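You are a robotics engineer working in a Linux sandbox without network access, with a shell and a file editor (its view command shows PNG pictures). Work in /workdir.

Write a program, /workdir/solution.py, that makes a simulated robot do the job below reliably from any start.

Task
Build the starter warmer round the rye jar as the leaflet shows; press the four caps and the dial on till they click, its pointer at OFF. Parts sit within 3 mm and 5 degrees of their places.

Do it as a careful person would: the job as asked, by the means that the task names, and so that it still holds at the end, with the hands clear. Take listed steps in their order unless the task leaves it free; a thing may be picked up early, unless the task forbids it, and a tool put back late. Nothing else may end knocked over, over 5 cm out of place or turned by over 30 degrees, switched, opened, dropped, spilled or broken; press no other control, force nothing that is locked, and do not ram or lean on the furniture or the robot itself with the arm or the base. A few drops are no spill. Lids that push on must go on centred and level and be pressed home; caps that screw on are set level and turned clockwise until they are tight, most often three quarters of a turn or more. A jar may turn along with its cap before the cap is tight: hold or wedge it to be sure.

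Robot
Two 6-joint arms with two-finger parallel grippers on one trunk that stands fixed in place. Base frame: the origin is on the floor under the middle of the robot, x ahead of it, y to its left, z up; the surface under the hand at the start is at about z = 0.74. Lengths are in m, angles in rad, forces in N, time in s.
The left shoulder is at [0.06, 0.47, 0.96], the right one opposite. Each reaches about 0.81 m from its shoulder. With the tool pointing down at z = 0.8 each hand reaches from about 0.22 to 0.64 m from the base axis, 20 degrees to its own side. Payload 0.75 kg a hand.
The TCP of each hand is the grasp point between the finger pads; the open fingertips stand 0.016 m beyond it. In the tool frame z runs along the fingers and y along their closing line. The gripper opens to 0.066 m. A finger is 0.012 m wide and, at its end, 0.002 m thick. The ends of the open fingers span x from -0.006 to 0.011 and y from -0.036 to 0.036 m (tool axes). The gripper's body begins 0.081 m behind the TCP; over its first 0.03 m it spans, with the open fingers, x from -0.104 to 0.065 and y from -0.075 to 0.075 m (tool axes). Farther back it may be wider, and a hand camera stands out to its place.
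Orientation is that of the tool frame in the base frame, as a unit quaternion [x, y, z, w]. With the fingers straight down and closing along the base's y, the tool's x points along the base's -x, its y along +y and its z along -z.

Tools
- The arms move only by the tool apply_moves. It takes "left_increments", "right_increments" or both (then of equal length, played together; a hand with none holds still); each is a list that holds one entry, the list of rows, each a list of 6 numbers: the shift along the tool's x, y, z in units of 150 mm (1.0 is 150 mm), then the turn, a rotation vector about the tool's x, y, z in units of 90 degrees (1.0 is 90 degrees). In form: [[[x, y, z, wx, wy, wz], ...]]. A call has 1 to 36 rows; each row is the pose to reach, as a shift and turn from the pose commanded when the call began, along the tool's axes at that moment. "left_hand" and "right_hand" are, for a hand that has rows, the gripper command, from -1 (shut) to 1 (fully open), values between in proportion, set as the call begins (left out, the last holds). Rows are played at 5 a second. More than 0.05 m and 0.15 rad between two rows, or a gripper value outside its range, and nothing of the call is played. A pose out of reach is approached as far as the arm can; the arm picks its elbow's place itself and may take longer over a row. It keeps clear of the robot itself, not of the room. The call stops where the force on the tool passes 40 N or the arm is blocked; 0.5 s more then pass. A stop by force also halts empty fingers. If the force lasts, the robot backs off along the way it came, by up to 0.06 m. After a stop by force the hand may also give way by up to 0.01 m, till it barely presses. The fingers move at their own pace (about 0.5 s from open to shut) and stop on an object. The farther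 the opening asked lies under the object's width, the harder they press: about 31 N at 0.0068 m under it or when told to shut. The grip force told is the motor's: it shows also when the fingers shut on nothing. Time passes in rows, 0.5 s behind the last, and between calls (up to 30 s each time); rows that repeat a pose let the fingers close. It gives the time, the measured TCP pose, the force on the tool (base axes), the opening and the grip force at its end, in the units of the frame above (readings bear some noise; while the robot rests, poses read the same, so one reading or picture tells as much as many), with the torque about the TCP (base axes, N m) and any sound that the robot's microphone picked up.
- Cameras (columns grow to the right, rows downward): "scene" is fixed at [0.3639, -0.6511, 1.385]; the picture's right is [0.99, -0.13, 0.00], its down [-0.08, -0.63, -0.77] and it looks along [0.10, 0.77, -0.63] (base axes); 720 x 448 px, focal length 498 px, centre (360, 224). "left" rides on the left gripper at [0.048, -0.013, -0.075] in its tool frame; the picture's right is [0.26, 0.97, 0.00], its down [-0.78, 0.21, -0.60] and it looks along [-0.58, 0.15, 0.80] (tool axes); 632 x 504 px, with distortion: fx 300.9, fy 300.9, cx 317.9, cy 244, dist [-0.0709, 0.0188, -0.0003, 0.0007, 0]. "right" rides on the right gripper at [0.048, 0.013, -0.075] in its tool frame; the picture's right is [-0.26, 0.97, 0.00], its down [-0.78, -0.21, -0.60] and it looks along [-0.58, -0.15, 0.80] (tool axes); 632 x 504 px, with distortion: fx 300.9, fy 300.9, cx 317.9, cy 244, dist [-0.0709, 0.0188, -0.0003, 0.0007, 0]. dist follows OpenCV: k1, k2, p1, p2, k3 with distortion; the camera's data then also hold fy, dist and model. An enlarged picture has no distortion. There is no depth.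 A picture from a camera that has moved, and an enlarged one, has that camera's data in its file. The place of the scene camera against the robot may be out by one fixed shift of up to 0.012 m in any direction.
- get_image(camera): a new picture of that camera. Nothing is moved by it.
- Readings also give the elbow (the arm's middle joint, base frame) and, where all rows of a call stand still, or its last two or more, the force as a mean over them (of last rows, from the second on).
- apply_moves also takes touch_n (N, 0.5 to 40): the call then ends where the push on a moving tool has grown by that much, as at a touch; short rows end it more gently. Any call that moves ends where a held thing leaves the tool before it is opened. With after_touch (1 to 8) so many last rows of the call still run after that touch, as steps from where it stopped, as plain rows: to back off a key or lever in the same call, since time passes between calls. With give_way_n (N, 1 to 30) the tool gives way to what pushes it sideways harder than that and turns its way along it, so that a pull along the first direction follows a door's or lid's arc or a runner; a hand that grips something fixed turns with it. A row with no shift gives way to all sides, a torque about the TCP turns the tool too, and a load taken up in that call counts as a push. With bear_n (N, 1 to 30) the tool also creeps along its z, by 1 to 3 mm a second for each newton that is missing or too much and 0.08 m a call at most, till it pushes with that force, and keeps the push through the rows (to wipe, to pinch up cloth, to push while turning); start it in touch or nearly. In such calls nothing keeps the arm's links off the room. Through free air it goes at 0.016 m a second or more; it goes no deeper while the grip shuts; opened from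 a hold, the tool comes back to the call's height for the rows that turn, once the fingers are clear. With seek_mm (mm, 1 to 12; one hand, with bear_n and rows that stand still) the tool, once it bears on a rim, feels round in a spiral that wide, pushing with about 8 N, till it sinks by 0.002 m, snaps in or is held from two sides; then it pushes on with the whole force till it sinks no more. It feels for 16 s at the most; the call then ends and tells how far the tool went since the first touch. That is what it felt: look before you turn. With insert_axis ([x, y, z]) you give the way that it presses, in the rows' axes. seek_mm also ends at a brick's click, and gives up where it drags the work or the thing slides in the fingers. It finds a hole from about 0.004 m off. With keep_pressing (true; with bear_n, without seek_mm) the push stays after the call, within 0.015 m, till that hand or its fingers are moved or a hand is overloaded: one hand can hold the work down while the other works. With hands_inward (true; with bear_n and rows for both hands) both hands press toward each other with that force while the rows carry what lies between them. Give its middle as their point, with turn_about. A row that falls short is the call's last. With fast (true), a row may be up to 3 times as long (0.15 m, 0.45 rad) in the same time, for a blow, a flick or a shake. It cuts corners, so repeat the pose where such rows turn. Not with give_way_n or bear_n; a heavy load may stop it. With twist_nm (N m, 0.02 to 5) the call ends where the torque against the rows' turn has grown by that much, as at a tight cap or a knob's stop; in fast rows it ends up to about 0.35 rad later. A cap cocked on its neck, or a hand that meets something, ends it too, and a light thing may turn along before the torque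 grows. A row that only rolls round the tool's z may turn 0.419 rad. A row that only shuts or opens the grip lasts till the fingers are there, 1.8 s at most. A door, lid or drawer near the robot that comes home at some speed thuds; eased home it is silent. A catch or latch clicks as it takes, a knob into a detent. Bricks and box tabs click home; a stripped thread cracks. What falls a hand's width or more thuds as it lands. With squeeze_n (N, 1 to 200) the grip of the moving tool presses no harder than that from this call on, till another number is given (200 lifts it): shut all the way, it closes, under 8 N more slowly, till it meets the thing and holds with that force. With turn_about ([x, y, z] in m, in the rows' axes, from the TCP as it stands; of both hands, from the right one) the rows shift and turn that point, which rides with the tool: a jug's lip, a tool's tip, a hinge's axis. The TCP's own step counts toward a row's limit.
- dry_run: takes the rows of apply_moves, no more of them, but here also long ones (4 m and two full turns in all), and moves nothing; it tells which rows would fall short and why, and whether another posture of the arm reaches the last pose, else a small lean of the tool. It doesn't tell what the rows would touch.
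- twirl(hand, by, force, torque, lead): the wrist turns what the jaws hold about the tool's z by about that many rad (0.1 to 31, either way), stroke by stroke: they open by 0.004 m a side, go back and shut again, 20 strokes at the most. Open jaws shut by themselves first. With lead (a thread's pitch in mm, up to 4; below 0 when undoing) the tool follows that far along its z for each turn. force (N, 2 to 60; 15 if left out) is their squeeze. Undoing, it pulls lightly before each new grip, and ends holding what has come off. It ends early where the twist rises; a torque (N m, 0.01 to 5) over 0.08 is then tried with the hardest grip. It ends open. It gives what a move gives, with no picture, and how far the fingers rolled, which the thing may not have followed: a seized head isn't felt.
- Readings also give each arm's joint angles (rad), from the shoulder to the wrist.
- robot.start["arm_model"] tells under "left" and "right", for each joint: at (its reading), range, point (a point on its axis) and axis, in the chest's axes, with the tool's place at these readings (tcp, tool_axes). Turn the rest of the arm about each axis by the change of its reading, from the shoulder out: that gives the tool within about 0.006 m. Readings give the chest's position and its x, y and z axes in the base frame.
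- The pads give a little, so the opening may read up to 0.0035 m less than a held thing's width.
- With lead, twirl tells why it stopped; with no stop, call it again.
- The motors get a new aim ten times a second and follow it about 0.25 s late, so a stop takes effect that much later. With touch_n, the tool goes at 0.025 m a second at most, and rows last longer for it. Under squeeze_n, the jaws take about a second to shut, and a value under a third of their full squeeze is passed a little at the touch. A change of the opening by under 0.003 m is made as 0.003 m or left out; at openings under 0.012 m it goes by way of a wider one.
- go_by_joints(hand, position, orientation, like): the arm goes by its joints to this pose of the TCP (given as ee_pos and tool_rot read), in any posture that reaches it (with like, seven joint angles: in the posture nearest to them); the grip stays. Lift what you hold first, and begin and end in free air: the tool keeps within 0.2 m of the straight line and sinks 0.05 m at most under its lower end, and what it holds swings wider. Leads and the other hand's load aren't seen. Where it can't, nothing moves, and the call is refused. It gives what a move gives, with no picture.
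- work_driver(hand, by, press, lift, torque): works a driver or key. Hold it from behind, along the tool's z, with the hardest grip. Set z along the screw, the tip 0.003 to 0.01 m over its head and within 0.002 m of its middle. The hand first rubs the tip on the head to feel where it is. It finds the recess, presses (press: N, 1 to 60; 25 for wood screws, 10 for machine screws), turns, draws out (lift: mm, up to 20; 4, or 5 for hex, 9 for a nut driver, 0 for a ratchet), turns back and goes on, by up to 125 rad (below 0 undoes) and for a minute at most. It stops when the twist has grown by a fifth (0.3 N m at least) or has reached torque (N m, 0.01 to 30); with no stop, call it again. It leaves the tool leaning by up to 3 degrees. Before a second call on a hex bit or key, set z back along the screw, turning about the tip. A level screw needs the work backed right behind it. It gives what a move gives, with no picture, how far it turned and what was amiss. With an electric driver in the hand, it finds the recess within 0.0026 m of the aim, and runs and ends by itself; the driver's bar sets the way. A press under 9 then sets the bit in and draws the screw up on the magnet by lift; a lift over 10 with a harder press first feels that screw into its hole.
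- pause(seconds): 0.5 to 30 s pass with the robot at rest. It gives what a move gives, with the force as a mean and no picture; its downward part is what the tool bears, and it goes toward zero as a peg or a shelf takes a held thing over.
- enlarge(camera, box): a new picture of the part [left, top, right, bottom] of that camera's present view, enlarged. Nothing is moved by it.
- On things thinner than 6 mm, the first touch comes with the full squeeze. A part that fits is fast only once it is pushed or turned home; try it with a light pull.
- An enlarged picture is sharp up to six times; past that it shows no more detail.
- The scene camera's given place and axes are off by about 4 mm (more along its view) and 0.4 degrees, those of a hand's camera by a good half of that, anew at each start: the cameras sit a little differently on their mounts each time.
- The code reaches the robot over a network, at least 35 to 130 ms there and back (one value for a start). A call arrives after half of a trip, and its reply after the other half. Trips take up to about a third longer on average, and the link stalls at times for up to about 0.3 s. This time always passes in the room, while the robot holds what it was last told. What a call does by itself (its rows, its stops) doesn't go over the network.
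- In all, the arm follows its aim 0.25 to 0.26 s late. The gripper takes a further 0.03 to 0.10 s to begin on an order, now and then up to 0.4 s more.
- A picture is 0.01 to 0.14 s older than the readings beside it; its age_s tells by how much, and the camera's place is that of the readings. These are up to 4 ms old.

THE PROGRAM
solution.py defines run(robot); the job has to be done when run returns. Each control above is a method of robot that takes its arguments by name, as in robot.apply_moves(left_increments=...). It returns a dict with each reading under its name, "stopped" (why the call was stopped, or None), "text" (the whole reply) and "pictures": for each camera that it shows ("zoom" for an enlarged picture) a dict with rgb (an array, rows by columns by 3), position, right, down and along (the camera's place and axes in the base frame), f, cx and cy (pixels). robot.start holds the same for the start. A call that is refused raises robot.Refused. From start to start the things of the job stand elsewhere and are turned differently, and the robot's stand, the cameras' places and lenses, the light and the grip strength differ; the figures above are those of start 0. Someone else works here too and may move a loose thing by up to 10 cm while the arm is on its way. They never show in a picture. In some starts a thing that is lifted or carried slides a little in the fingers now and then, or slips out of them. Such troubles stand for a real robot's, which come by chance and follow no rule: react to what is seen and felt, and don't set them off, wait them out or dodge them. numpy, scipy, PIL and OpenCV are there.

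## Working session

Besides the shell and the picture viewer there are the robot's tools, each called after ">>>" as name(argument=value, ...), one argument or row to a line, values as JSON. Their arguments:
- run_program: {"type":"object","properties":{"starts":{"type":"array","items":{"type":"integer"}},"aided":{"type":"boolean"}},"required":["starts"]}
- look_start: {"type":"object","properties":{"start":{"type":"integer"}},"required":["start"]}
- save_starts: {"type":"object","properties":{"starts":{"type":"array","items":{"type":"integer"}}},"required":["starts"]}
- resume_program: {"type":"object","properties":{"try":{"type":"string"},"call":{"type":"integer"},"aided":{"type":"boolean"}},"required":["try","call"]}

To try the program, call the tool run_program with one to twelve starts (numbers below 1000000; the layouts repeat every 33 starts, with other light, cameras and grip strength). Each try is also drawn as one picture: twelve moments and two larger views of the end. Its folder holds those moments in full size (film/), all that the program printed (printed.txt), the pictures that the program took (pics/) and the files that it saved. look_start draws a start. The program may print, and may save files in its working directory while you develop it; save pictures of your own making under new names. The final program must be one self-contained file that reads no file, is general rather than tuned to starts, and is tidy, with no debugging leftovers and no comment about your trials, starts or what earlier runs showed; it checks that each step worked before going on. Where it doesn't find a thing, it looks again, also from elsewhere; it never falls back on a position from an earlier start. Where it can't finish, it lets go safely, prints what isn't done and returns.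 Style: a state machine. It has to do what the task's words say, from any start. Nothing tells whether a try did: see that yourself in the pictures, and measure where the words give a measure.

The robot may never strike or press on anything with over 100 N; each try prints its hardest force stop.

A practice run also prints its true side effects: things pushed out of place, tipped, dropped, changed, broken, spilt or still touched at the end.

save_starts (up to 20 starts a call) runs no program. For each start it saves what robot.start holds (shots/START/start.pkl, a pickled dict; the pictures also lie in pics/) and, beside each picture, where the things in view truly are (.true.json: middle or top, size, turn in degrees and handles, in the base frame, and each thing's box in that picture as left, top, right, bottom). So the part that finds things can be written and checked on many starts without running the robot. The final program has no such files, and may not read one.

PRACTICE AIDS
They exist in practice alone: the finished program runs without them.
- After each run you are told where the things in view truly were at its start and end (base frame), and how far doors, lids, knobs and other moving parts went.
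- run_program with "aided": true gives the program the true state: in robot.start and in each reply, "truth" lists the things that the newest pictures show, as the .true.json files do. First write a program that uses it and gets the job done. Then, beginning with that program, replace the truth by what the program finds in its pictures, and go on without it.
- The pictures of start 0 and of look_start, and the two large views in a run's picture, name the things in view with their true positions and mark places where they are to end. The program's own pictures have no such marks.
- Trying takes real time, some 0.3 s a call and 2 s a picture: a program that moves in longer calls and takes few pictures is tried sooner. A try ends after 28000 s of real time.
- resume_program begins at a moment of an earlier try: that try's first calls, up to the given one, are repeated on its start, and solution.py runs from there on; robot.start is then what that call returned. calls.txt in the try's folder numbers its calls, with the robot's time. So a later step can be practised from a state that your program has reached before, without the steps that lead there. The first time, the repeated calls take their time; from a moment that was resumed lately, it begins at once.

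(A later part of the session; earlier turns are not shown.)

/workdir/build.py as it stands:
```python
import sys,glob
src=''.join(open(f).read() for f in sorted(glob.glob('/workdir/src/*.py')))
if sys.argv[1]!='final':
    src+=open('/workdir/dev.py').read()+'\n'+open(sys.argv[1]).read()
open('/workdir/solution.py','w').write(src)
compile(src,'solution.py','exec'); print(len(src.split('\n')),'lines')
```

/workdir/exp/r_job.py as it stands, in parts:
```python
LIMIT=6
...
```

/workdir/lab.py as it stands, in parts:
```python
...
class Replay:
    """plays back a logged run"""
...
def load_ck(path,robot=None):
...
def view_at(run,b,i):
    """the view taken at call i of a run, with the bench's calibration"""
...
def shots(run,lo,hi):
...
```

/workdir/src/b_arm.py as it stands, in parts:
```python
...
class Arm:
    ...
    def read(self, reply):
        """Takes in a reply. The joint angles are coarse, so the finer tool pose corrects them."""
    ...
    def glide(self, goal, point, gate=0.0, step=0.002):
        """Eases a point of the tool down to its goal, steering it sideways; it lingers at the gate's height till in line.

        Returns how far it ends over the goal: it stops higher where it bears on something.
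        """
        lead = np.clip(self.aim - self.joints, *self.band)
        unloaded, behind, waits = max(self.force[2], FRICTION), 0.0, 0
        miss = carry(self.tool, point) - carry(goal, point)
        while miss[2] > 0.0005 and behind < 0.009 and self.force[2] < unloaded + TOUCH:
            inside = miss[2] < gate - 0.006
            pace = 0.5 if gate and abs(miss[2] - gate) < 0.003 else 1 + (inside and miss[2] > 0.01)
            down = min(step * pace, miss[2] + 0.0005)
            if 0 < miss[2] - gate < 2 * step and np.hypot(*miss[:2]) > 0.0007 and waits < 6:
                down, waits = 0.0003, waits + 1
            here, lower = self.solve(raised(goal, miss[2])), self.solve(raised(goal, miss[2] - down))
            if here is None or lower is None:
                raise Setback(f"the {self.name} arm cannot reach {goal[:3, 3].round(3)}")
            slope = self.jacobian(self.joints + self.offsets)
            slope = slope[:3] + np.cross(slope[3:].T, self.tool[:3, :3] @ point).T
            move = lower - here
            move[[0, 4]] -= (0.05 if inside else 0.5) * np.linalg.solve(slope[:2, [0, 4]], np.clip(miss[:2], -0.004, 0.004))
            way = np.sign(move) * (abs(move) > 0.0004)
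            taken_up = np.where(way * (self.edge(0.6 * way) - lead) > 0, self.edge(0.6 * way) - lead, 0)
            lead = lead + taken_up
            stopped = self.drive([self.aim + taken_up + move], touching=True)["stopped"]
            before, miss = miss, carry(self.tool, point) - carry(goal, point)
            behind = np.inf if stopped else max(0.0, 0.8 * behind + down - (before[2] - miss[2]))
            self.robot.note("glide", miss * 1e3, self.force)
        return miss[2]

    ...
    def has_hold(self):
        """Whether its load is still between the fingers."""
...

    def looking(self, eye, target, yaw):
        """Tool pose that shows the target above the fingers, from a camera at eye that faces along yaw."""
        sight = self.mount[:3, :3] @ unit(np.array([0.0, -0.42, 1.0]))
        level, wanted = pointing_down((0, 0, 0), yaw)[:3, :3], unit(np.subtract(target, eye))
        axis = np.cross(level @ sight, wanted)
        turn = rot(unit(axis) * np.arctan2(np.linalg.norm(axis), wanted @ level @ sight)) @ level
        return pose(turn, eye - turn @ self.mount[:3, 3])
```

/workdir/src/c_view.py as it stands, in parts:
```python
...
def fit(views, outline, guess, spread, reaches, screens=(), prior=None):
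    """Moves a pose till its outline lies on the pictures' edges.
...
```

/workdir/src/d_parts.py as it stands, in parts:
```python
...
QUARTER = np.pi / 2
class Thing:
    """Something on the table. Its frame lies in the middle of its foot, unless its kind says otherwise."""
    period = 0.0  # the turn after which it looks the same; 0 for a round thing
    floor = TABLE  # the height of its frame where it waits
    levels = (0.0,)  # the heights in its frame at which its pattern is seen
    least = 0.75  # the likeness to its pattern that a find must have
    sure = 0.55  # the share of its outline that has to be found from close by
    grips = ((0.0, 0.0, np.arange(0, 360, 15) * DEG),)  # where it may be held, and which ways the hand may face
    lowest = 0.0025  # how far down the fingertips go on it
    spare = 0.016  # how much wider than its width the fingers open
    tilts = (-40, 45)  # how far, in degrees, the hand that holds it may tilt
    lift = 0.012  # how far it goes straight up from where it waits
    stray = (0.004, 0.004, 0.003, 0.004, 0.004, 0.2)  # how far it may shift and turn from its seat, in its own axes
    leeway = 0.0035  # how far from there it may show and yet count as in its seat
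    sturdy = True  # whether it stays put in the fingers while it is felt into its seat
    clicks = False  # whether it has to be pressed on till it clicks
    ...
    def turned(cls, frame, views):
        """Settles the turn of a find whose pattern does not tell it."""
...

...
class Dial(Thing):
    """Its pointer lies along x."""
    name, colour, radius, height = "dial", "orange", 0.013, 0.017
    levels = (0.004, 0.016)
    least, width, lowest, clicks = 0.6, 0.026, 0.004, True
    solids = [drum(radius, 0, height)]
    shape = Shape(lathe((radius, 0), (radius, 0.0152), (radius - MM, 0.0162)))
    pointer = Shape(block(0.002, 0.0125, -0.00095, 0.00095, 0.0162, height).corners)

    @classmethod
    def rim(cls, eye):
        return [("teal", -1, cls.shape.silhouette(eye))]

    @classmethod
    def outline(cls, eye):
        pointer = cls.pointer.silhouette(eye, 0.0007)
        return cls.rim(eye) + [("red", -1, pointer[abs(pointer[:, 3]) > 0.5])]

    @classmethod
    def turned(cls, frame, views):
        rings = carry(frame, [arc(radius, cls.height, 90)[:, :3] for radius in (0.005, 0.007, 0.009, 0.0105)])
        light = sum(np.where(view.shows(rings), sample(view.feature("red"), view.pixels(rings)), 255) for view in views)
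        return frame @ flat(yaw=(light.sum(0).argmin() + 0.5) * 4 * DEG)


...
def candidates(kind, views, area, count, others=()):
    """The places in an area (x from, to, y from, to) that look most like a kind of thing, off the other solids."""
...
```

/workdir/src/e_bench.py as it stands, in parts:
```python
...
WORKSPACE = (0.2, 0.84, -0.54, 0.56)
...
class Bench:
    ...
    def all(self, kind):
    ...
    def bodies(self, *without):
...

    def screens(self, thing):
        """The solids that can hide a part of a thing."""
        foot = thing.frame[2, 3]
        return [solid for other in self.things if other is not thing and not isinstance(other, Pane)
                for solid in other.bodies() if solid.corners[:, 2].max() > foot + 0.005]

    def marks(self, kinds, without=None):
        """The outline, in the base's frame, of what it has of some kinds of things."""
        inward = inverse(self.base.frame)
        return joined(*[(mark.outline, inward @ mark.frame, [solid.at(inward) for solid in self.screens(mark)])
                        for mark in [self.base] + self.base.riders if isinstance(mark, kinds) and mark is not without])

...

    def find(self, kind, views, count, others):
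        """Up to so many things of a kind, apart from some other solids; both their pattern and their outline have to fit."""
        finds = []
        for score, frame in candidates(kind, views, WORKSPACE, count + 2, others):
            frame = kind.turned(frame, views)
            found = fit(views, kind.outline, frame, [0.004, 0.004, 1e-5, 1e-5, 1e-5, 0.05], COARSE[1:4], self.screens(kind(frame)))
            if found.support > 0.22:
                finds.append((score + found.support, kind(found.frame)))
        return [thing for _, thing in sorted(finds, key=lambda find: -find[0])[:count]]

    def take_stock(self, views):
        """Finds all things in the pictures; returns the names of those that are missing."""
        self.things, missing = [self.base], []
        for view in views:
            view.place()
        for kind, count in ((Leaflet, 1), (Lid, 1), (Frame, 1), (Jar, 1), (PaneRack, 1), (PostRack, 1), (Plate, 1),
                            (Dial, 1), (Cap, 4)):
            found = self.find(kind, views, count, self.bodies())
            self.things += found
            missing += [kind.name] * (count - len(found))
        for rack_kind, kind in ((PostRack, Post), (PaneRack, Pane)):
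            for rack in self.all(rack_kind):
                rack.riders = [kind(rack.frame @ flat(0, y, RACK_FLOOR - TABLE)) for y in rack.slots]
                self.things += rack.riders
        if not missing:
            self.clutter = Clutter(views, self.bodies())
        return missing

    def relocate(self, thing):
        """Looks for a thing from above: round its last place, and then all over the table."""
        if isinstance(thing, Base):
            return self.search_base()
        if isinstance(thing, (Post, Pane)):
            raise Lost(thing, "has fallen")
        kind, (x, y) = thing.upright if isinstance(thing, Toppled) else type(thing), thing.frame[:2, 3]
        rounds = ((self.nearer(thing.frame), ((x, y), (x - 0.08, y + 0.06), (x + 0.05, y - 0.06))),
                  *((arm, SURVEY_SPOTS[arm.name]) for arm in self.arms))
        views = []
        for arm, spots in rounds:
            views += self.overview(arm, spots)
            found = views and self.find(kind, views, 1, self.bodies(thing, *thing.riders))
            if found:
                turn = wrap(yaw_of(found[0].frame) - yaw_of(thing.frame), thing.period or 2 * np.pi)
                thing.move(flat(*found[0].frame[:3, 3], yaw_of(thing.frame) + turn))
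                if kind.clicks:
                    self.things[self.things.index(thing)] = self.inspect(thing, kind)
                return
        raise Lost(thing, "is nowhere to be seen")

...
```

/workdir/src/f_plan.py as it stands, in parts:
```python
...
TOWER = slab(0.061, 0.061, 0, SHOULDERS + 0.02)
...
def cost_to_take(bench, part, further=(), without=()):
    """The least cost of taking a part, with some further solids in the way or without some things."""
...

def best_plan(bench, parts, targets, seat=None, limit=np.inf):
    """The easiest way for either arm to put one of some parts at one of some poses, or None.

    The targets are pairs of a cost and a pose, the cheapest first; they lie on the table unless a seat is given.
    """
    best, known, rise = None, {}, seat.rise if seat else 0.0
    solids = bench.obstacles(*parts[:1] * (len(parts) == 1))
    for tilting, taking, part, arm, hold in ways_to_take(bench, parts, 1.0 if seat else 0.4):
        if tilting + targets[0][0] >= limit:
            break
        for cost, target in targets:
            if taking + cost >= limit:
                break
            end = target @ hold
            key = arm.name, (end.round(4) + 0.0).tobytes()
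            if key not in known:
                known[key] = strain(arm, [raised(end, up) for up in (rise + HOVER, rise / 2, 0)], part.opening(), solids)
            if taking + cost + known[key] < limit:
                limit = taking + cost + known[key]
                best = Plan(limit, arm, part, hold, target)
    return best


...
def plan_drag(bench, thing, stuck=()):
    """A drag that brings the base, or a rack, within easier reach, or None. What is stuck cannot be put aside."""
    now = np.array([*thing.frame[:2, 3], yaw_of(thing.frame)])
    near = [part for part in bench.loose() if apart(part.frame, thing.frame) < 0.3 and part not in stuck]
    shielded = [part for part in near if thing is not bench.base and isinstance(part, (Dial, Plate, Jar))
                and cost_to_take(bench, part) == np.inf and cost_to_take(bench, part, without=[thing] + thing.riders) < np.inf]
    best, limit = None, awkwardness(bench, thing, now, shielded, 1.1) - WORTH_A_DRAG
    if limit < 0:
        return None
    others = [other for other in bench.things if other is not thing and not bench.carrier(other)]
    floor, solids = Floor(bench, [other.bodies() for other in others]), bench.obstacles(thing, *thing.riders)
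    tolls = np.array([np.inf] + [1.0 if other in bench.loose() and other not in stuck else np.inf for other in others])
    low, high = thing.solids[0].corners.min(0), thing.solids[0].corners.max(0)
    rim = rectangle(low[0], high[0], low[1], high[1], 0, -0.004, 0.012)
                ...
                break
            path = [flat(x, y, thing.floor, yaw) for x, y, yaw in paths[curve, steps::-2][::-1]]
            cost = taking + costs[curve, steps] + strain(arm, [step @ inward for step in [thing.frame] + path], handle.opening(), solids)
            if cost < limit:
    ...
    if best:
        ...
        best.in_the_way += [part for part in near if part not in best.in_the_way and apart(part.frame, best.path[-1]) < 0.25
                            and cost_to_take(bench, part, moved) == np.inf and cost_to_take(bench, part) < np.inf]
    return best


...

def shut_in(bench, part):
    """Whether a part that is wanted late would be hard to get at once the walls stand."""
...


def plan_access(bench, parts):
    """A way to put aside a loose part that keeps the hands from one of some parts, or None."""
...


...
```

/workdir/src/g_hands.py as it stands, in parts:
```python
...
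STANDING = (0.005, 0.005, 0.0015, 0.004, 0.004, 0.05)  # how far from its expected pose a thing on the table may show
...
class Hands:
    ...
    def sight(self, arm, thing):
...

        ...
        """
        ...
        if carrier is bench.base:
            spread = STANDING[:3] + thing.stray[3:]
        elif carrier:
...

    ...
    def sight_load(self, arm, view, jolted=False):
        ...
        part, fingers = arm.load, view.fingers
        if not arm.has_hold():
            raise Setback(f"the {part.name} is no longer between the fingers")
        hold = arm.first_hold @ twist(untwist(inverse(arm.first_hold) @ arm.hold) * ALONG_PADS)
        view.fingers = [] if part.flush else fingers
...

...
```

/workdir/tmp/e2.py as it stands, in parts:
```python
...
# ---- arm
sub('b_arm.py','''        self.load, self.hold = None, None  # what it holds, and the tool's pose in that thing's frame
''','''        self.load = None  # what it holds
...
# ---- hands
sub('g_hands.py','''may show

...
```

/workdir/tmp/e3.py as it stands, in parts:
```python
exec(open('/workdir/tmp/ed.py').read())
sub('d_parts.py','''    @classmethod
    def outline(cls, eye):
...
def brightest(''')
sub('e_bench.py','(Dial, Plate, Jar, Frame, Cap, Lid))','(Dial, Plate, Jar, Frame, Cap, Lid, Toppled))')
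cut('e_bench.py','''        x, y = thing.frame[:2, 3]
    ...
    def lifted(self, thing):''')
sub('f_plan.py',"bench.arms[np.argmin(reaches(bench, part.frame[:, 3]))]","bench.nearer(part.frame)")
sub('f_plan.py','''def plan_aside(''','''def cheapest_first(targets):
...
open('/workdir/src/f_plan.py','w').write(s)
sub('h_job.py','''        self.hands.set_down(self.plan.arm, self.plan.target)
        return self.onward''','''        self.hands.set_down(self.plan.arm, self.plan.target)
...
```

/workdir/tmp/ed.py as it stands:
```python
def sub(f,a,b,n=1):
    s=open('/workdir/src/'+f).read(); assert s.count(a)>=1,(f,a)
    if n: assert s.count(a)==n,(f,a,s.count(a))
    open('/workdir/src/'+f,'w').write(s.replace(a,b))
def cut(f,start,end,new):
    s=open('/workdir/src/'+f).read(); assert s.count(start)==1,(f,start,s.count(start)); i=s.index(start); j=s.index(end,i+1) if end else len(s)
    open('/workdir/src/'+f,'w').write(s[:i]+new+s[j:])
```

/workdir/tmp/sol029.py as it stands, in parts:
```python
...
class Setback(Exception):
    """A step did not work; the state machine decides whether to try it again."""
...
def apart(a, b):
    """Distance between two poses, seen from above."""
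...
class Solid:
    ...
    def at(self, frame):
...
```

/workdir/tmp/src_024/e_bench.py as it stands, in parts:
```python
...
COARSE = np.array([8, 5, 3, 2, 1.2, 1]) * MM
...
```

View /workdir/tmp/a.png

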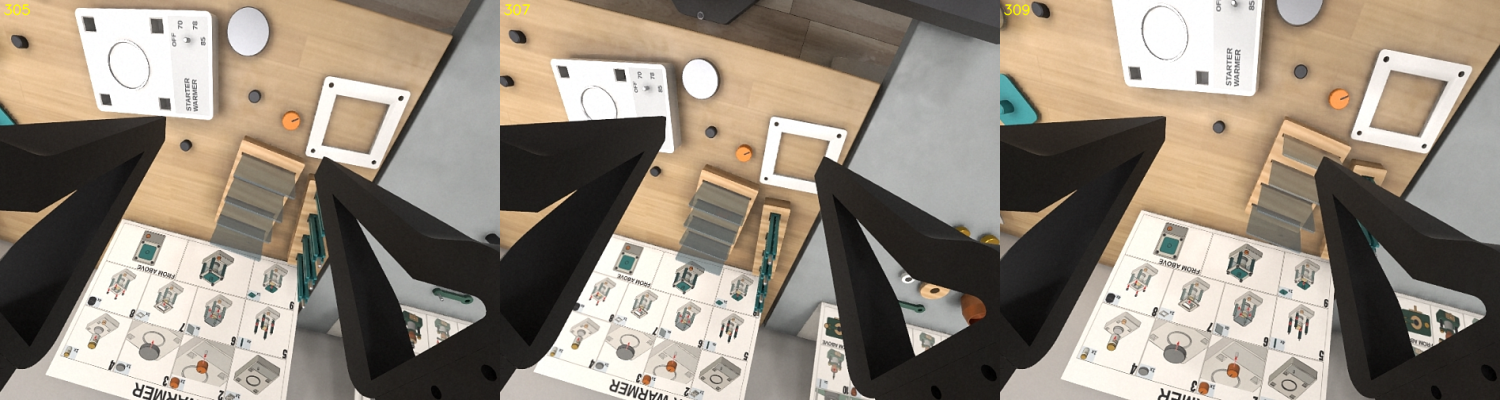

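```bash
cd /workdir && cat > tmp/e4.py <<'E'
exec(open('/workdir/tmp/ed.py').read())
cut('e_bench.py','    def screens(self, thing):','    def marks(','''    def screens(self, thing, *without):
        """The solids that can hide a part of a thing."""
        return [solid for solid in self.bodies(thing, *without, *self.all(Pane))
                if solid.corners[:, 2].max() > thing.frame[2, 3] + 0.005]

''')
cut('e_bench.py','    def find(self','            if found.support > 0.22','''    def find(self, kind, views, count, *without):
        """Up to so many things of a kind, off the known ones but some; both their pattern and their outline have to fit."""
        finds = []
        for score, frame in candidates(kind, views, WORKSPACE, count + 2, self.bodies(*without)):
            frame = kind.turned(frame, views)
            found = fit(views, kind.outline, frame, [0.004, 0.004, 1e-5, 1e-5, 1e-5, 0.05], COARSE[1:4],
                        self.screens(kind(frame), *without))
''')
sub('e_bench.py','self.find(kind, views, count, self.bodies())','self.find(kind, views, count)')
sub('e_bench.py','self.find(kind, views, 1, self.bodies(thing, *thing.riders))','self.find(kind, views, 1, thing, *thing.riders)')
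sub('b_arm.py','''            before, miss = miss, carry''','''            self.check_hold()
            before, miss = miss, carry''')
sub('b_arm.py','''    def looking(''','''    def check_hold(self):
        if self.load and not self.has_hold():
            raise Setback(f"the {self.load.name} is no longer between the fingers")

    def looking(''')
sub('g_hands.py','''        if not arm.has_hold():
            raise Setback(f"the {part.name} is no longer between the fingers")
''','''        arm.check_hold()
''')
sub('f_plan.py','''def best_plan(''','''def hindered(bench, part, by, further=(), without=()):
    """Whether a part costs more by so much to take with some further solids about than without some things."""
    return cost_to_take(bench, part, further) > cost_to_take(bench, part, without=without) + by


def best_plan(''')
sub('f_plan.py','''                and cost_to_take(bench, part) == np.inf and cost_to_take(bench, part, without=[thing] + thing.riders) < np.inf]''',
'''                and hindered(bench, part, 9, without=[thing] + thing.riders)]''')
sub('f_plan.py','''                            and cost_to_take(bench, part, moved) == np.inf and cost_to_take(bench, part) < np.inf]''',
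'''                            and hindered(bench, part, 7, moved)]''')
cut('f_plan.py','def shut_in(','def plan_access(','')
sub('h_job.py','shut_in(bench, part)','hindered(bench, part, 4, [TOWER.at(bench.base.frame)])')
E
python3 tmp/e4.py && cat > tmp/v10.py <<'E'
exec(open('/workdir/lab.py').read())
# how well do toppled parts show in the overview pictures?
import re
for s in(49,50,51,52,77,79):
    run=f'034_start{s}';r=Replay(run);cks=sorted(int(f.split('_')[-1][:-4]) for f in _g.glob(f'/workdir/runs/{run}/ck_*.pkl'))
    for c,nxt in zip(cks,cks[1:]):
        job,n=load_ck(f'{run}/ck_{nxt}');b=job.bench
        for p in b.all(Toppled):
            if p.tip!=QUARTER: continue
            idx=[i for i,k,_ in shots(run,c,nxt) if k=='g'][-3:]
            if len(idx)<3 or nxt-idx[-1]>10: continue
            V=[view_at(r,b,i) for i in idx];k=p.upright;old=k.least;k.least=.2;out=[]
            for sc,f in candidates(k,V,WORKSPACE,3,b.bodies(p)):
                g=fit(V,k.outline,k.turned(f,V),[0.004, 0.004, 1e-5, 1e-5, 1e-5, 0.05], COARSE[1:4],b.screens(k(f),p));out.append('%.2f/%.2f@%.0f'%(sc,g.support,apart(g.frame,p.frame)*1e3))
            k.least=old;print(s,nxt,p.name,*out)
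E
python3 tmp/v10.py; grep -B8 -A6 "held thing left" runs/034_start50/trace.txt | cut -c1-200 | head -24;  grep -B7 -A14 "jar does not" runs/034_start51/trace.txt | cut -c1-250
```

```text
49 333 toppled dial 0.82/0.16@0
49 384 toppled dial 0.83/0.18@1
49 435 toppled dial 0.97/0.88@0
49 502 toppled cap 0.87/0.36@1 0.47/0.08@308 0.40/0.10@257
50 386 toppled cap 0.93/0.51@2 0.75/0.00@266 0.62/0.00@269
50 479 toppled cap 0.90/0.42@1 0.71/0.00@269 0.65/0.00@264
51 316 toppled cap 0.90/0.38@0 0.61/0.00@378 0.33/0.03@275
51 430 toppled cap 0.90/0.39@1 0.60/0.00@373 0.27/0.08@166
77 338 toppled dial 0.84/0.25@0
77 452 toppled dial 0.84/0.26@1
77 573 toppled cap 0.91/0.42@1 0.62/0.00@368 0.55/0.00@275
79 442 toppled dial 0.82/0.22@1
79 502 toppled dial 0.87/0.35@12
79 528 toppled dial 0.86/0.32@13
79 554 toppled dial 0.87/0.35@12
79 580 toppled dial 0.86/0.41@13
79 606 toppled dial 0.87/0.25@14
   [1402 1529.6s] heard: snap
   bear 10 [ 2.5  5.4 16.6] [-0.2 -1.6 -1.2]
@1405 1534s choose
pick lid right tilt 25 cost 3.4 [ 0.679 -0.235] -> [0.342 0.026] 28
   sight lid [ 0.5 -0.2  0.2  0.5  5.6 -0.6] 0.95 89
   glide -5.4,-0.2,12/2 -4.1,-0.2,9/1 -0.8,0.9,11/1 -0.9,1.0,11/1 -0.9,1.1,11/1 -0.2,0.7,10/1 0.2,-0.0,10/2 -0.1,-0.1,8/2 0.0,-0.1,8/2 -0.1,-0.6,7/2 2.1,1.1,7/1 -0.8,0.2,5/2 -0.4,1.2,5/2 1.2,-0.1,4/0 
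   sight lid [-0.2 -0.  -0.1  1.   4.5 -0.8] 0.99 75
   grip [  0.6   0.1  -0.8   2.2 -24.3   0.9] 20.5
   [1429 1558.0s] stopped in row 4 (right hand): the held thing left the tool; the commanded pose is now the measured one
Setback: the right arm was stopped: stopped in row 4 (right hand): the held thing left the tool; the commanded pose is now the measured one.
@1429 1558s recover
@1435 1564s arrange
@1435 1564s choose
pick lid right tilt 25 cost 3.3 [ 0.675 -0.24 ] -> [0.342 0.026] 23
   sight lid [0.3 0.4 0.5 1.  0.6 5.1] 0.96 97
   glide -3.8,0.4,12/2 -0.1,0.3,12/1 -0.2,0.3,10/2 0.9,0.9,11/2 1.4,-0.1,10/2 -1.4,-1.6,6/1 -0.9,-0.1,5/2 1.3,0.3,6/1 1.0,0.9,6/2 -1.3,-1.1,2/1 -1.3,-0.0,-0/1
   base [ 0.2 -0.1 -0.1  0.1 -0.2  0.4] 0.93 78 4
   glide 0.8,-0.2,6/-0 1.3,-0.8,5/1 1.1,-0.4,4/-0 -0.3,1.3,2/-0 -1.0,2.2,1/0 -0.9,2.0,0/0 0.3,0.3,6/-1 0.9,-0.6,5/-1 0.8,-2.0,5/0 0.5,-0.9,3/1 -0.0,0.5,3/-2 -0.1,0.7,2/-0 -0.3,1.0,-0/-1
   hold [-0.   0.   0.1  3.5 -4.8 -1.4] 0.93 40
   base [-0.3  0.  -0.2  0.1 -0.2 -0.5] 0.92 77 4
   glide 1.1,-1.0,8/-0 1.4,-1.2,7/0 0.8,-0.9,6/0 0.4,-0.2,4/0 -0.2,0.3,1/0 -0.5,0.7,0/1
   base [-0.1 -0.1  0.1  0.1 -0.1 -0.1] 0.93 125 4
   check [ 1.4  1.2 -0.6  0.1  0.   0. ] 0.78 42
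Setback: the jar does not sit right.
@692 835s recover
@692 835s arrange
@692 835s choose
reseat jar left tilt -0 cost 0.0 [0.347 0.065] -> [0.348 0.064] 2
   sight jar [-0.1  0.1  0.7 -0.4 -0.2 69.5] 0.69 37
   glide 0.7,1.0,13/2 0.1,0.7,10/1 -0.6,0.6,8/1 -0.7,0.6,8/1 -0.7,0.6,7/1 -0.4,0.1,7/0 -0.0,0.1,5/2 0.1,-0.1,5/1 0.1,-0.3,4/1 0.4,-0.8,4/2 0.4,-0.9,3/2 0.5,-0.9,2/2 -0.0,0.1,-2/2
   sight jar [  0.3  -0.3  -0.1  -0.4   0.2 -71.4] 0.73 41
   grip [ -0.2  -0.1   1.7  -3.1   1.8 -76.8] 52.5
   hold [-0.1  0.1  0.1 -2.  -9.6 -0.6] 0.85 33
   base [ 0.2  0.1 -0.   0.4  0.1  2.3] 0.91 82 4
   glide -0.1,1.0,9/0 0.2,0.2,8/-0 0.4,-1.5,7/1 0.6,-1.5,5/0 0.4,-0.9,3/1 -1.8,0.5,1/-1 -1.2,1.5,-0/0
   hold [ 0.   0.  -0.  -0.3  2.4 -0.6] 0.77 30
   base [-0.2 -0.1  0.1  0.3  0.  -1. ] 0.92 84 4
   glide -0.1,-0.1,6/-0 0.6,-0.9,5/-0 0.7,-1.3,4/0 -0.4,0.7,2/-0 -0.5,0.9,2/-2 -0.3,0.6,2/0 0.0,0.7,1/0 -0.1,0.5,0/1
```

```bash
cd /workdir && python3 - <<'E'
exec(open('/workdir/tmp/ed.py').read())
sub('g_hands.py','spread = STANDING[:3] + thing.stray[3:]','spread = np.r_[STANDING[:3], thing.stray[3:5], STANDING[5]]')
sub('d_parts.py','''    sure = 0.55  # the share of its outline that has to be found from close by
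''','''    hint, sure = 0.22, 0.55  # the share of its outline that has to be found from afar, and from close by
''')
sub('d_parts.py','least, width, lowest, clicks = 0.6, 0.026, 0.004, True','least, hint, width, lowest, clicks = 0.6, 0.1, 0.026, 0.004, True')
sub('e_bench.py','if found.support > 0.22:','if found.support > kind.hint:')
E
grep -B4 -A12 "post is not where" runs/034_start49/trace.txt | cut -c1-150; grep -h -E "^   in " runs/034_start*/trace.txt; for s in 49 50 51 77; do grep -A22 "pick top frame" runs/034_start$s/trace.txt | tail -22 | grep -E "base|down|check|hold"| cut -c1-80 | tr '\n' ';' | tr -s ' '; echo; done
```

```text
   sight post [-0.   0.   1.  -1.  -0.2 -0.8] 1.0 29
   glide -2.7,-0.3,6/2 -0.4,0.1,5/1 -0.2,0.1,5/1 -0.4,0.1,5/0 -0.2,-0.0,5/2 0.1,-0.1,4/1 0.4,0.1,2/2 1.2,-0.3,1/2 -0.4,0.2,-3/2
   sight post rack [-0.1  0.3  1.1 -0.8 -0.1 -0.4] 0.97 58
   sight post [-0.   0.   1.  -6.8 -6.4 -1.9] 0.5 8
Setback: the post is not where it was.
@890 1065s recover
@896 1072s arrange
@896 1072s choose
pick post left tilt -10 cost 1.6 [0.62  0.344] -> [0.284 0.097] -172
   sight post rack [  0.1  -0.3   1.3  -0.6  -1.2 -12.6] 0.84 87
   sight post [-0.   0.   1.1 -1.1 -1.7  2.9] 1.0 32
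   glide -0.9,2.1,10/1 -2.1,0.6,6/0 -2.1,0.6,6/-0 -0.7,-0.6,6/1 -0.5,-0.6,6/2 -0.3,-0.6,4/0 0.1,0.1,4/0 -0.0,0.1,0/1
   sight post rack [-0.4 -0.1 -0.3 -1.1  0.1  0.6] 0.87 108
   sight post [ 0.  -0.  -0.1 -4.  -2.  -3.5] 0.86 18
   grip [-0.1  0.1 -1.7  3.5 -4.3  3.9] 15.2
   hold [  0.2  -0.6  -0.2 -11.5  -2.3   3.9] 0.85 94
   base [ 0.1 -0.2  0.2 -1.8 -0.3  0.6] 0.78 143 4
   in [-0.7  0.1 -0.5  6.7 10.1  4.9]
   in [-0.7 -0.3 -1.5  9.3 -6.5  6.3]
   in [ -1.1  -1.3  -0.7  10.8 -19.7   3.2]
   in [ 2.9 -0.2 -2.   7.4 -0.8 -8.5]
   in [ 0.8 -0.9 -1.4 10.2 -3.8 -0.7]
   in [-2.  -1.2 -1.  -8.1  8.7  1.6]
   in [-2.4  0.2 -2.5  5.4  3.5 -6.1]
   in [-3.5 -0.1 -0.5 -5.9 -3.   9.7]
   in [-3.  -0.3 -1.   1.2 15.3  5.3]
   in [ 1.1  0.6  0.1 11.4  4.5  9.9]
   in [-5.7  0.5  1.8  1.6 66.1 -6.3]
   in [  0.9  -0.5   0.3 -24.1   4.3  -3.4]
   in [-3.  -0.5  0.6 10.9  9.4 -4.6]
   in [ 3.  -0.2 -2.1  2.8  1.8 -7. ]
   in [ 0.9 -0.6 -0.1 11.6 -7.9 -3.3]
   in [-2.7 -0.5 -1.  -5.1 -4.   0.9]
   in [-3.9 -0.1  0.1 -5.8 41.4 -7.4]
   in [-3.3  0.2 -0.4 -8.8  0.9 -1.3]
   in [ 3.4  0.  -1.6 -1.5 -4.2 -4.1]
   in [  1.1   1.6  -0.9  19.4 -46.6  15. ]
 hold [ 0.2 0.1 -0. 9.7 -12.3 -2.5] 0.91 81; base [-0.3 0.1 0.2 -2.6 -0.1 -0. ] 0.59 41 4; hold [-0. 0.4 -0.1 9.7 1.1 -1.9] 0.87 77; base [ 1. 0.3 0.4 -1. 0.1 -0.2] 0.54 34 4; down -1.6 [0.4 1.8 5.4]; hold [ 0.1 -0.2 -0.3 8.6 -12.8 -1.3] 0.84 75; base [-0.2 -0.6 -1.1 -0.8 0.2 -0.5] 0.67 41 4; check [-0.7 0.5 -0.4 14.9 0. 4.7] 0.92 113; hold [-0.1 0.1 -0.2 -0.2 0.3 0.3] 1.0 15;
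 hold [ -0.4 -0.1 0.3 -11.4 -6.6 0.5] 0.67 32; base [ 0.3 -0.3 -0.5 -0.1 0. -2.7] 0.62 85 4; hold [ -0.1 -0.1 -0. -11.3 2.1 -0.4] 0.65 31; base [ 0. 0.2 -0.4 0.8 -0.5 -1.5] 0.73 80 4; down -1.3 [ 0.2 -1.4 8.1]; hold [ -0.4 -0. -1.5 -7.9 13.3 -10.5] 0.64 30; base [ 0.3 -0. -0.1 1.6 -0.5 1. ] 0.85 82 4; check [-0.6 0.3 -1.1 0.6 0. -0.1] 0.89 77; hold [ 0.8 -0.3 -0.1 0.7 2.1 -0.4] 1.0 13;
 hold [ 0.3 0.1 0. 4.6 -9.2 -4.3] 0.78 61; base [ 0.2 -0.2 -0.3 -0.6 -0.5 -0.6] 0.86 48 4; hold [ 0. 0.1 0. 4.6 0.1 -4.4] 0.78 61; base [-0.4 0.3 -0.6 0. -1.1 -0.5] 0.86 48 4; down -0.2 [1.6 1.8 7.6]; hold [ 0.3 0.3 -0.1 5.5 -19.1 -3.1] 0.94 72; base [ 0.4 -0.3 0.2 -1. -0.3 -0.5] 0.86 64 4; check [ 0.3 -0.5 -1.2 5.3 0. -0.8] 0.84 98; hold [0.6 0.1 0.5 0. 1.3 0. ] 1.0 16;
 hold [ 0.2 -0. 0.7 -10.4 -15.3 1.2] 0.66 31; base [-0.4 0.6 -0.8 -0.4 -0.4 1.8] 0.57 83 4; hold [-0. -0.1 -0.2 -8.8 3.7 -0.7] 0.68 32; base [-0.1 -0.3 -0.6 0.4 -0.1 -0.3] 0.7 83 4; down -0.9 [ 0.8 3.2 10.5]; hold [ 0.4 -0.5 0.6 -24.9 -42.8 -15. ] 0.62 29; base [ 0.1 0.4 -0.7 1.2 0.9 -2.6] 0.79 74 4; check [-0.2 -0. -0.9 7.5 0. -1.1] 0.86 65; hold [-0.5 -0.3 0.7 0.5 0.5 -0.6] 1.0 15;
```

```bash
cd /workdir && python3 build.py exp/r_job.py && (timeout 500 python3 exp/t_arr.py 034_start52/ck_$(ls runs/034_start52/ | grep ck_ | sed 's/ck_//;s/.pkl//' | sort -n | head -1) 2>&1 | tail -30 | cut -c1-150)
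```

```text
2397 lines
034_start52/ck_59 [post rack l t-0 110mm -19deg] [post rack l t-0 71mm 12deg] (Cap r1) [base r t-0 40mm 1deg] Dia:l1 Pla:l0 Jar:r1 Pos:l0 Pos:l0 Pos:l
```

```bash
cd /workdir && cat exp/t_arr.py | head -50; python3 - <<'E' > tmp/cks.txt
import glob,re
seen={}
for d in sorted(glob.glob('/workdir/runs/03[0124]_start*')):
    s=int(d.split('start')[1]);c=sorted(int(f.split('_')[-1][:-4]) for f in glob.glob(d+'/ck_*.pkl'))
    if c: seen[s%33]=f"{d.split('/')[-1]}/ck_{c[0]}"
for k in sorted(seen): print(seen[k])
E
wc -l tmp/cks.txt; (head -9 tmp/cks.txt | xargs python3 exp/t_arr.py > tmp/arr1.txt 2>&1 &) ; tail -n +10 tmp/cks.txt | xargs timeout 550 python3 exp/t_arr.py > tmp/arr2.txt 2>&1; cat tmp/arr1.txt tmp/arr2.txt | sed 's/_start/_/; s/Pos:[lr][0-3] //g; s/Pan:[lr][0-3] //g; s/Cap:[lr][0-3] //g' | cut -c1-330
```

```text
"""offline planner: python3 exp/t_arr.py [starts or run/ck]"""
exec(open('/workdir/exp/t_lay.py').read().split("if __name__")[0])
items=list(BS.items()) if isinstance(BS,dict) else list(zip(STARTS,BS))
items=[(str(n),b) for n,b in items if len(sys.argv)<2 or str(n) in sys.argv[1:]]
for n,b in items:
    for t in b.things: t.riders=[];t.home=t.frame
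    b.all(PostRack)[0].riders=b.all(Post);b.all(PaneRack)[0].riders=b.all(Pane);b.stands=[b.base.frame]
items+=[(a,load_ck(a)[0].bench) for a in sys.argv[1:] if '/' in a]
class Dry(Job):
    def __init__(s,b):
        Bench_=globals()['Bench'];globals()['Bench']=lambda r:b
        Job.__init__(s,s);globals()['Bench']=Bench_;s.out=[];b.calibrate=lambda n:b.stands.append(b.base.frame);s.pic=None
    class Refused(Exception):pass
    def state(s,*a):pass
    def drag(s):
        d=s.plan;s.drags+=1;t=d.thing
        s.out.append('[%s %s t%.0f %.0fmm %.0fdeg]'%(t.name,d.arm.name[0],np.arcsin(-d.hold[2,0])/DEG,apart(d.path[-1],t.frame)*1e3,wrap(yaw_of(d.path[-1])-yaw_of(t.frame))/DEG));t.move(d.path[-1]);return s.arrange
    def pick(s):
        p,b=s.plan,s.bench
        if s.seat and s.pic is None:s.pic=plan_view(b,s.old)
        s.out.append(('%s:%s%.0f' if s.seat else '(%s %s%.0f)')%(type(p.part).__name__[:3],p.arm.name[0],p.cost))
        b.lifted(p.part);p.part.frame=p.target
        if s.seat: s.seat.part,s.seat.done=p.part,True;b.base.riders.append(p.part)
        else: s.asides=getattr(s,'asides',0)+1
        return s.choose if b.base.riders else s.arrange
    def recover(s):return None
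    def finish(s):return None
ims=[];lab=[]
for n,b in items:
    j=Dry(b);j.old=b.base.bodies();t0=time.time();j.run(j.arrange)
    print(n,' '.join(j.out),np.round(reaches(b,b.base.frame[:,3]),3),[round(apart(r.frame,r.home)*1e3) for r in b.all((PostRack,PaneRack))],'%.0fs'%(time.time()-t0),flush=True)
    ims.append(j.pic if j.pic is not None else plan_view(b,j.old));lab.append(n)
tile(ims,cols=3,labels=lab)
19 tmp/cks.txt
031_34/ck_61 [pane rack l t-0 24mm 3deg] [base l t20 142mm 75deg] Dia:l1 (Pla l3) Pla:l0 Jar:r1 Fra:r0 Cap:r5 Cap:r5 Lid:r3 [0.498 0.599] [24, 0] 25s
031_35/ck_63 [pane rack l t-0 28mm 7deg] (Cap r1) [base l t10 155mm -3deg] Dia:l1 Pla:l0 Jar:r3 Fra:r0 Cap:r4 Lid:r2 [0.512 0.584] [28, 0] 12s
032_36/ck_61 [pane rack l t-0 23mm 7deg] (Fra r0) (Pla l2) (Cap r1) (Cap r1) [base l t-15 174mm 87deg] Dia:l1 Pla:l0 Jar:r1 Fra:r1 (Cap r0) Lid:r3 [0.497 0.61 ] [23, 0] 26s
031_4/ck_59 [pane rack l t-0 32mm 10deg] (Pla l1) [base r t-0 101mm 3deg] (Dia l0) Dia:r0 Pla:l0 Jar:r1 Fra:r0 Cap:r5 Cap:r4 Lid:r1 [0.523 0.594] [32, 0] 38s
032_38/ck_63 [post rack l t-0 21mm 3deg] [pane rack l t-0 34mm 10deg] (Pla l1) (Cap r1) (Cap r1) [base l t10 151mm 66deg] [base l t-0 55mm 25deg] [base r t15 18mm 5deg] Dia:l2 Pla:l0 (Jar r4) Jar:l1 Fra:r1 Cap:r6 Lid:r4 [0.528 0.608] [34, 21] 24s
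032_39/ck_61 (Fra r0) (Pla l1) (Cap r1) (Cap r1) [base l t20 177mm -87deg] (Cap r1) Dia:l0 Pla:l0 Jar:r4 Pos:l7 Fra:r0 Cap:r4 Lid:r4 [0.519 0.59 ] [0, 0] 26s
032_40/ck_61 (Pla l1) [pane rack l t-0 80mm 0deg] (Dia l6) [pane rack l t-0 41mm -7deg] (Cap r1) [base r t35 88mm -9deg] Dia:l0 Pla:l0 (Jar l4) Jar:l0 Fra:r4 (Cap r0) (Lid r3) Lid:l1 [0.507 0.661] [40, 0] 23s
032_41/ck_61 (Lid r0) (Pla l3) (Cap r1) [base l t5 92mm -37deg] (Cap r1) Dia:l2 Pla:l0 (Jar r3) Jar:l0 Fra:r2 (Cap r1) Lid:r2 [0.501 0.617] [0, 0] 35s
032_43/ck_59 [pane rack l t-5 21mm 7deg] (Fra r1) (Cap l1) (Cap r1) (Cap l1) [base l t10 168mm -91deg] Dia:l0 Pla:l0 (Jar l2) Jar:l0 Fra:r0 Lid:r1 [0.494 0.6  ] [21, 0] 23s
034_77/ck_61 (Fra r1) (Pla l1) (Dia r1) [base l t-10 154mm 76deg] [base l t-0 34mm 19deg] Dia:r0 Pla:l0 (Jar r2) Jar:l0 Fra:r0 Cap:r5 Lid:r1 [0.506 0.592] [0, 0] 23s
032_45/ck_61 [pane rack l t10 39mm -7deg] (Pla r1) (Cap r1) (Cap r1) [base l t-15 160mm 83deg] Dia:l1 Pla:r1 (Jar l7) Jar:l1 Fra:r1 (Cap r0) Cap:r4 Lid:r2 [0.49  0.619] [39, 0] 23s
034_79/ck_83 (Fra l4) [base l t10 218mm 17deg] (Cap l1) (Cap l1) [base l t-0 65mm -15deg] Dia:l1 Pla:l0 Jar:r1 Fra:l0 Lid:r1 [0.504 0.589] [0, 0] 13s
032_47/ck_61 (Dia l1) (Cap r1) [base l t20 139mm 72deg] (Dia l0) Dia:l1 Pla:l1 (Jar l5) Jar:r0 Fra:r0 Lid:r1 [0.516 0.576] [0, 0] 25s
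032_48/ck_61 (Fra r1) (Cap r0) (Cap r1) (Cap r1) [base l t-0 148mm 71deg] [base l t-0 23mm 14deg] Dia:l2 Pla:l1 Jar:r1 Fra:r0 Cap:r5 Lid:r3 [0.506 0.588] [0, 0] 26s
034_49/ck_61 (Fra r1) (Pla r1) (Cap l1) [base l t10 121mm -60deg] [base l t10 58mm -39deg] Dia:l1 Pla:r1 (Jar l4) Jar:l0 Fra:r0 Cap:r4 Lid:r1 [0.498 0.597] [0, 0] 15s
034_50/ck_63 (Fra r1) (Cap r1) [base l t-5 119mm 59deg] [base r t5 48mm 18deg] [base l t-0 27mm 13deg] [base r t5 9mm -1deg] (Dia l2) Dia:r1 Pla:l0 Jar:r2 Fra:r0 Lid:r3 [0.519 0.571] [0, 0] 28s
034_51/ck_61 (Pla l2) [base l t-0 90mm -14deg] (Cap r0) Dia:l1 Pla:l0 (Jar r5) Jar:l0 Fra:r1 Cap:r4 Lid:r2 [0.505 0.606] [0, 0] 30s
034_52/ck_59 [post rack l t-0 110mm -19deg] [post rack l t-0 71mm 12deg] (Cap r1) [base r t-0 40mm 1deg] Dia:l1 Pla:l0 Jar:r1 Fra:r0 Cap:r4 Lid:r5 [0.502 0.593] [0, 39] 28s
```

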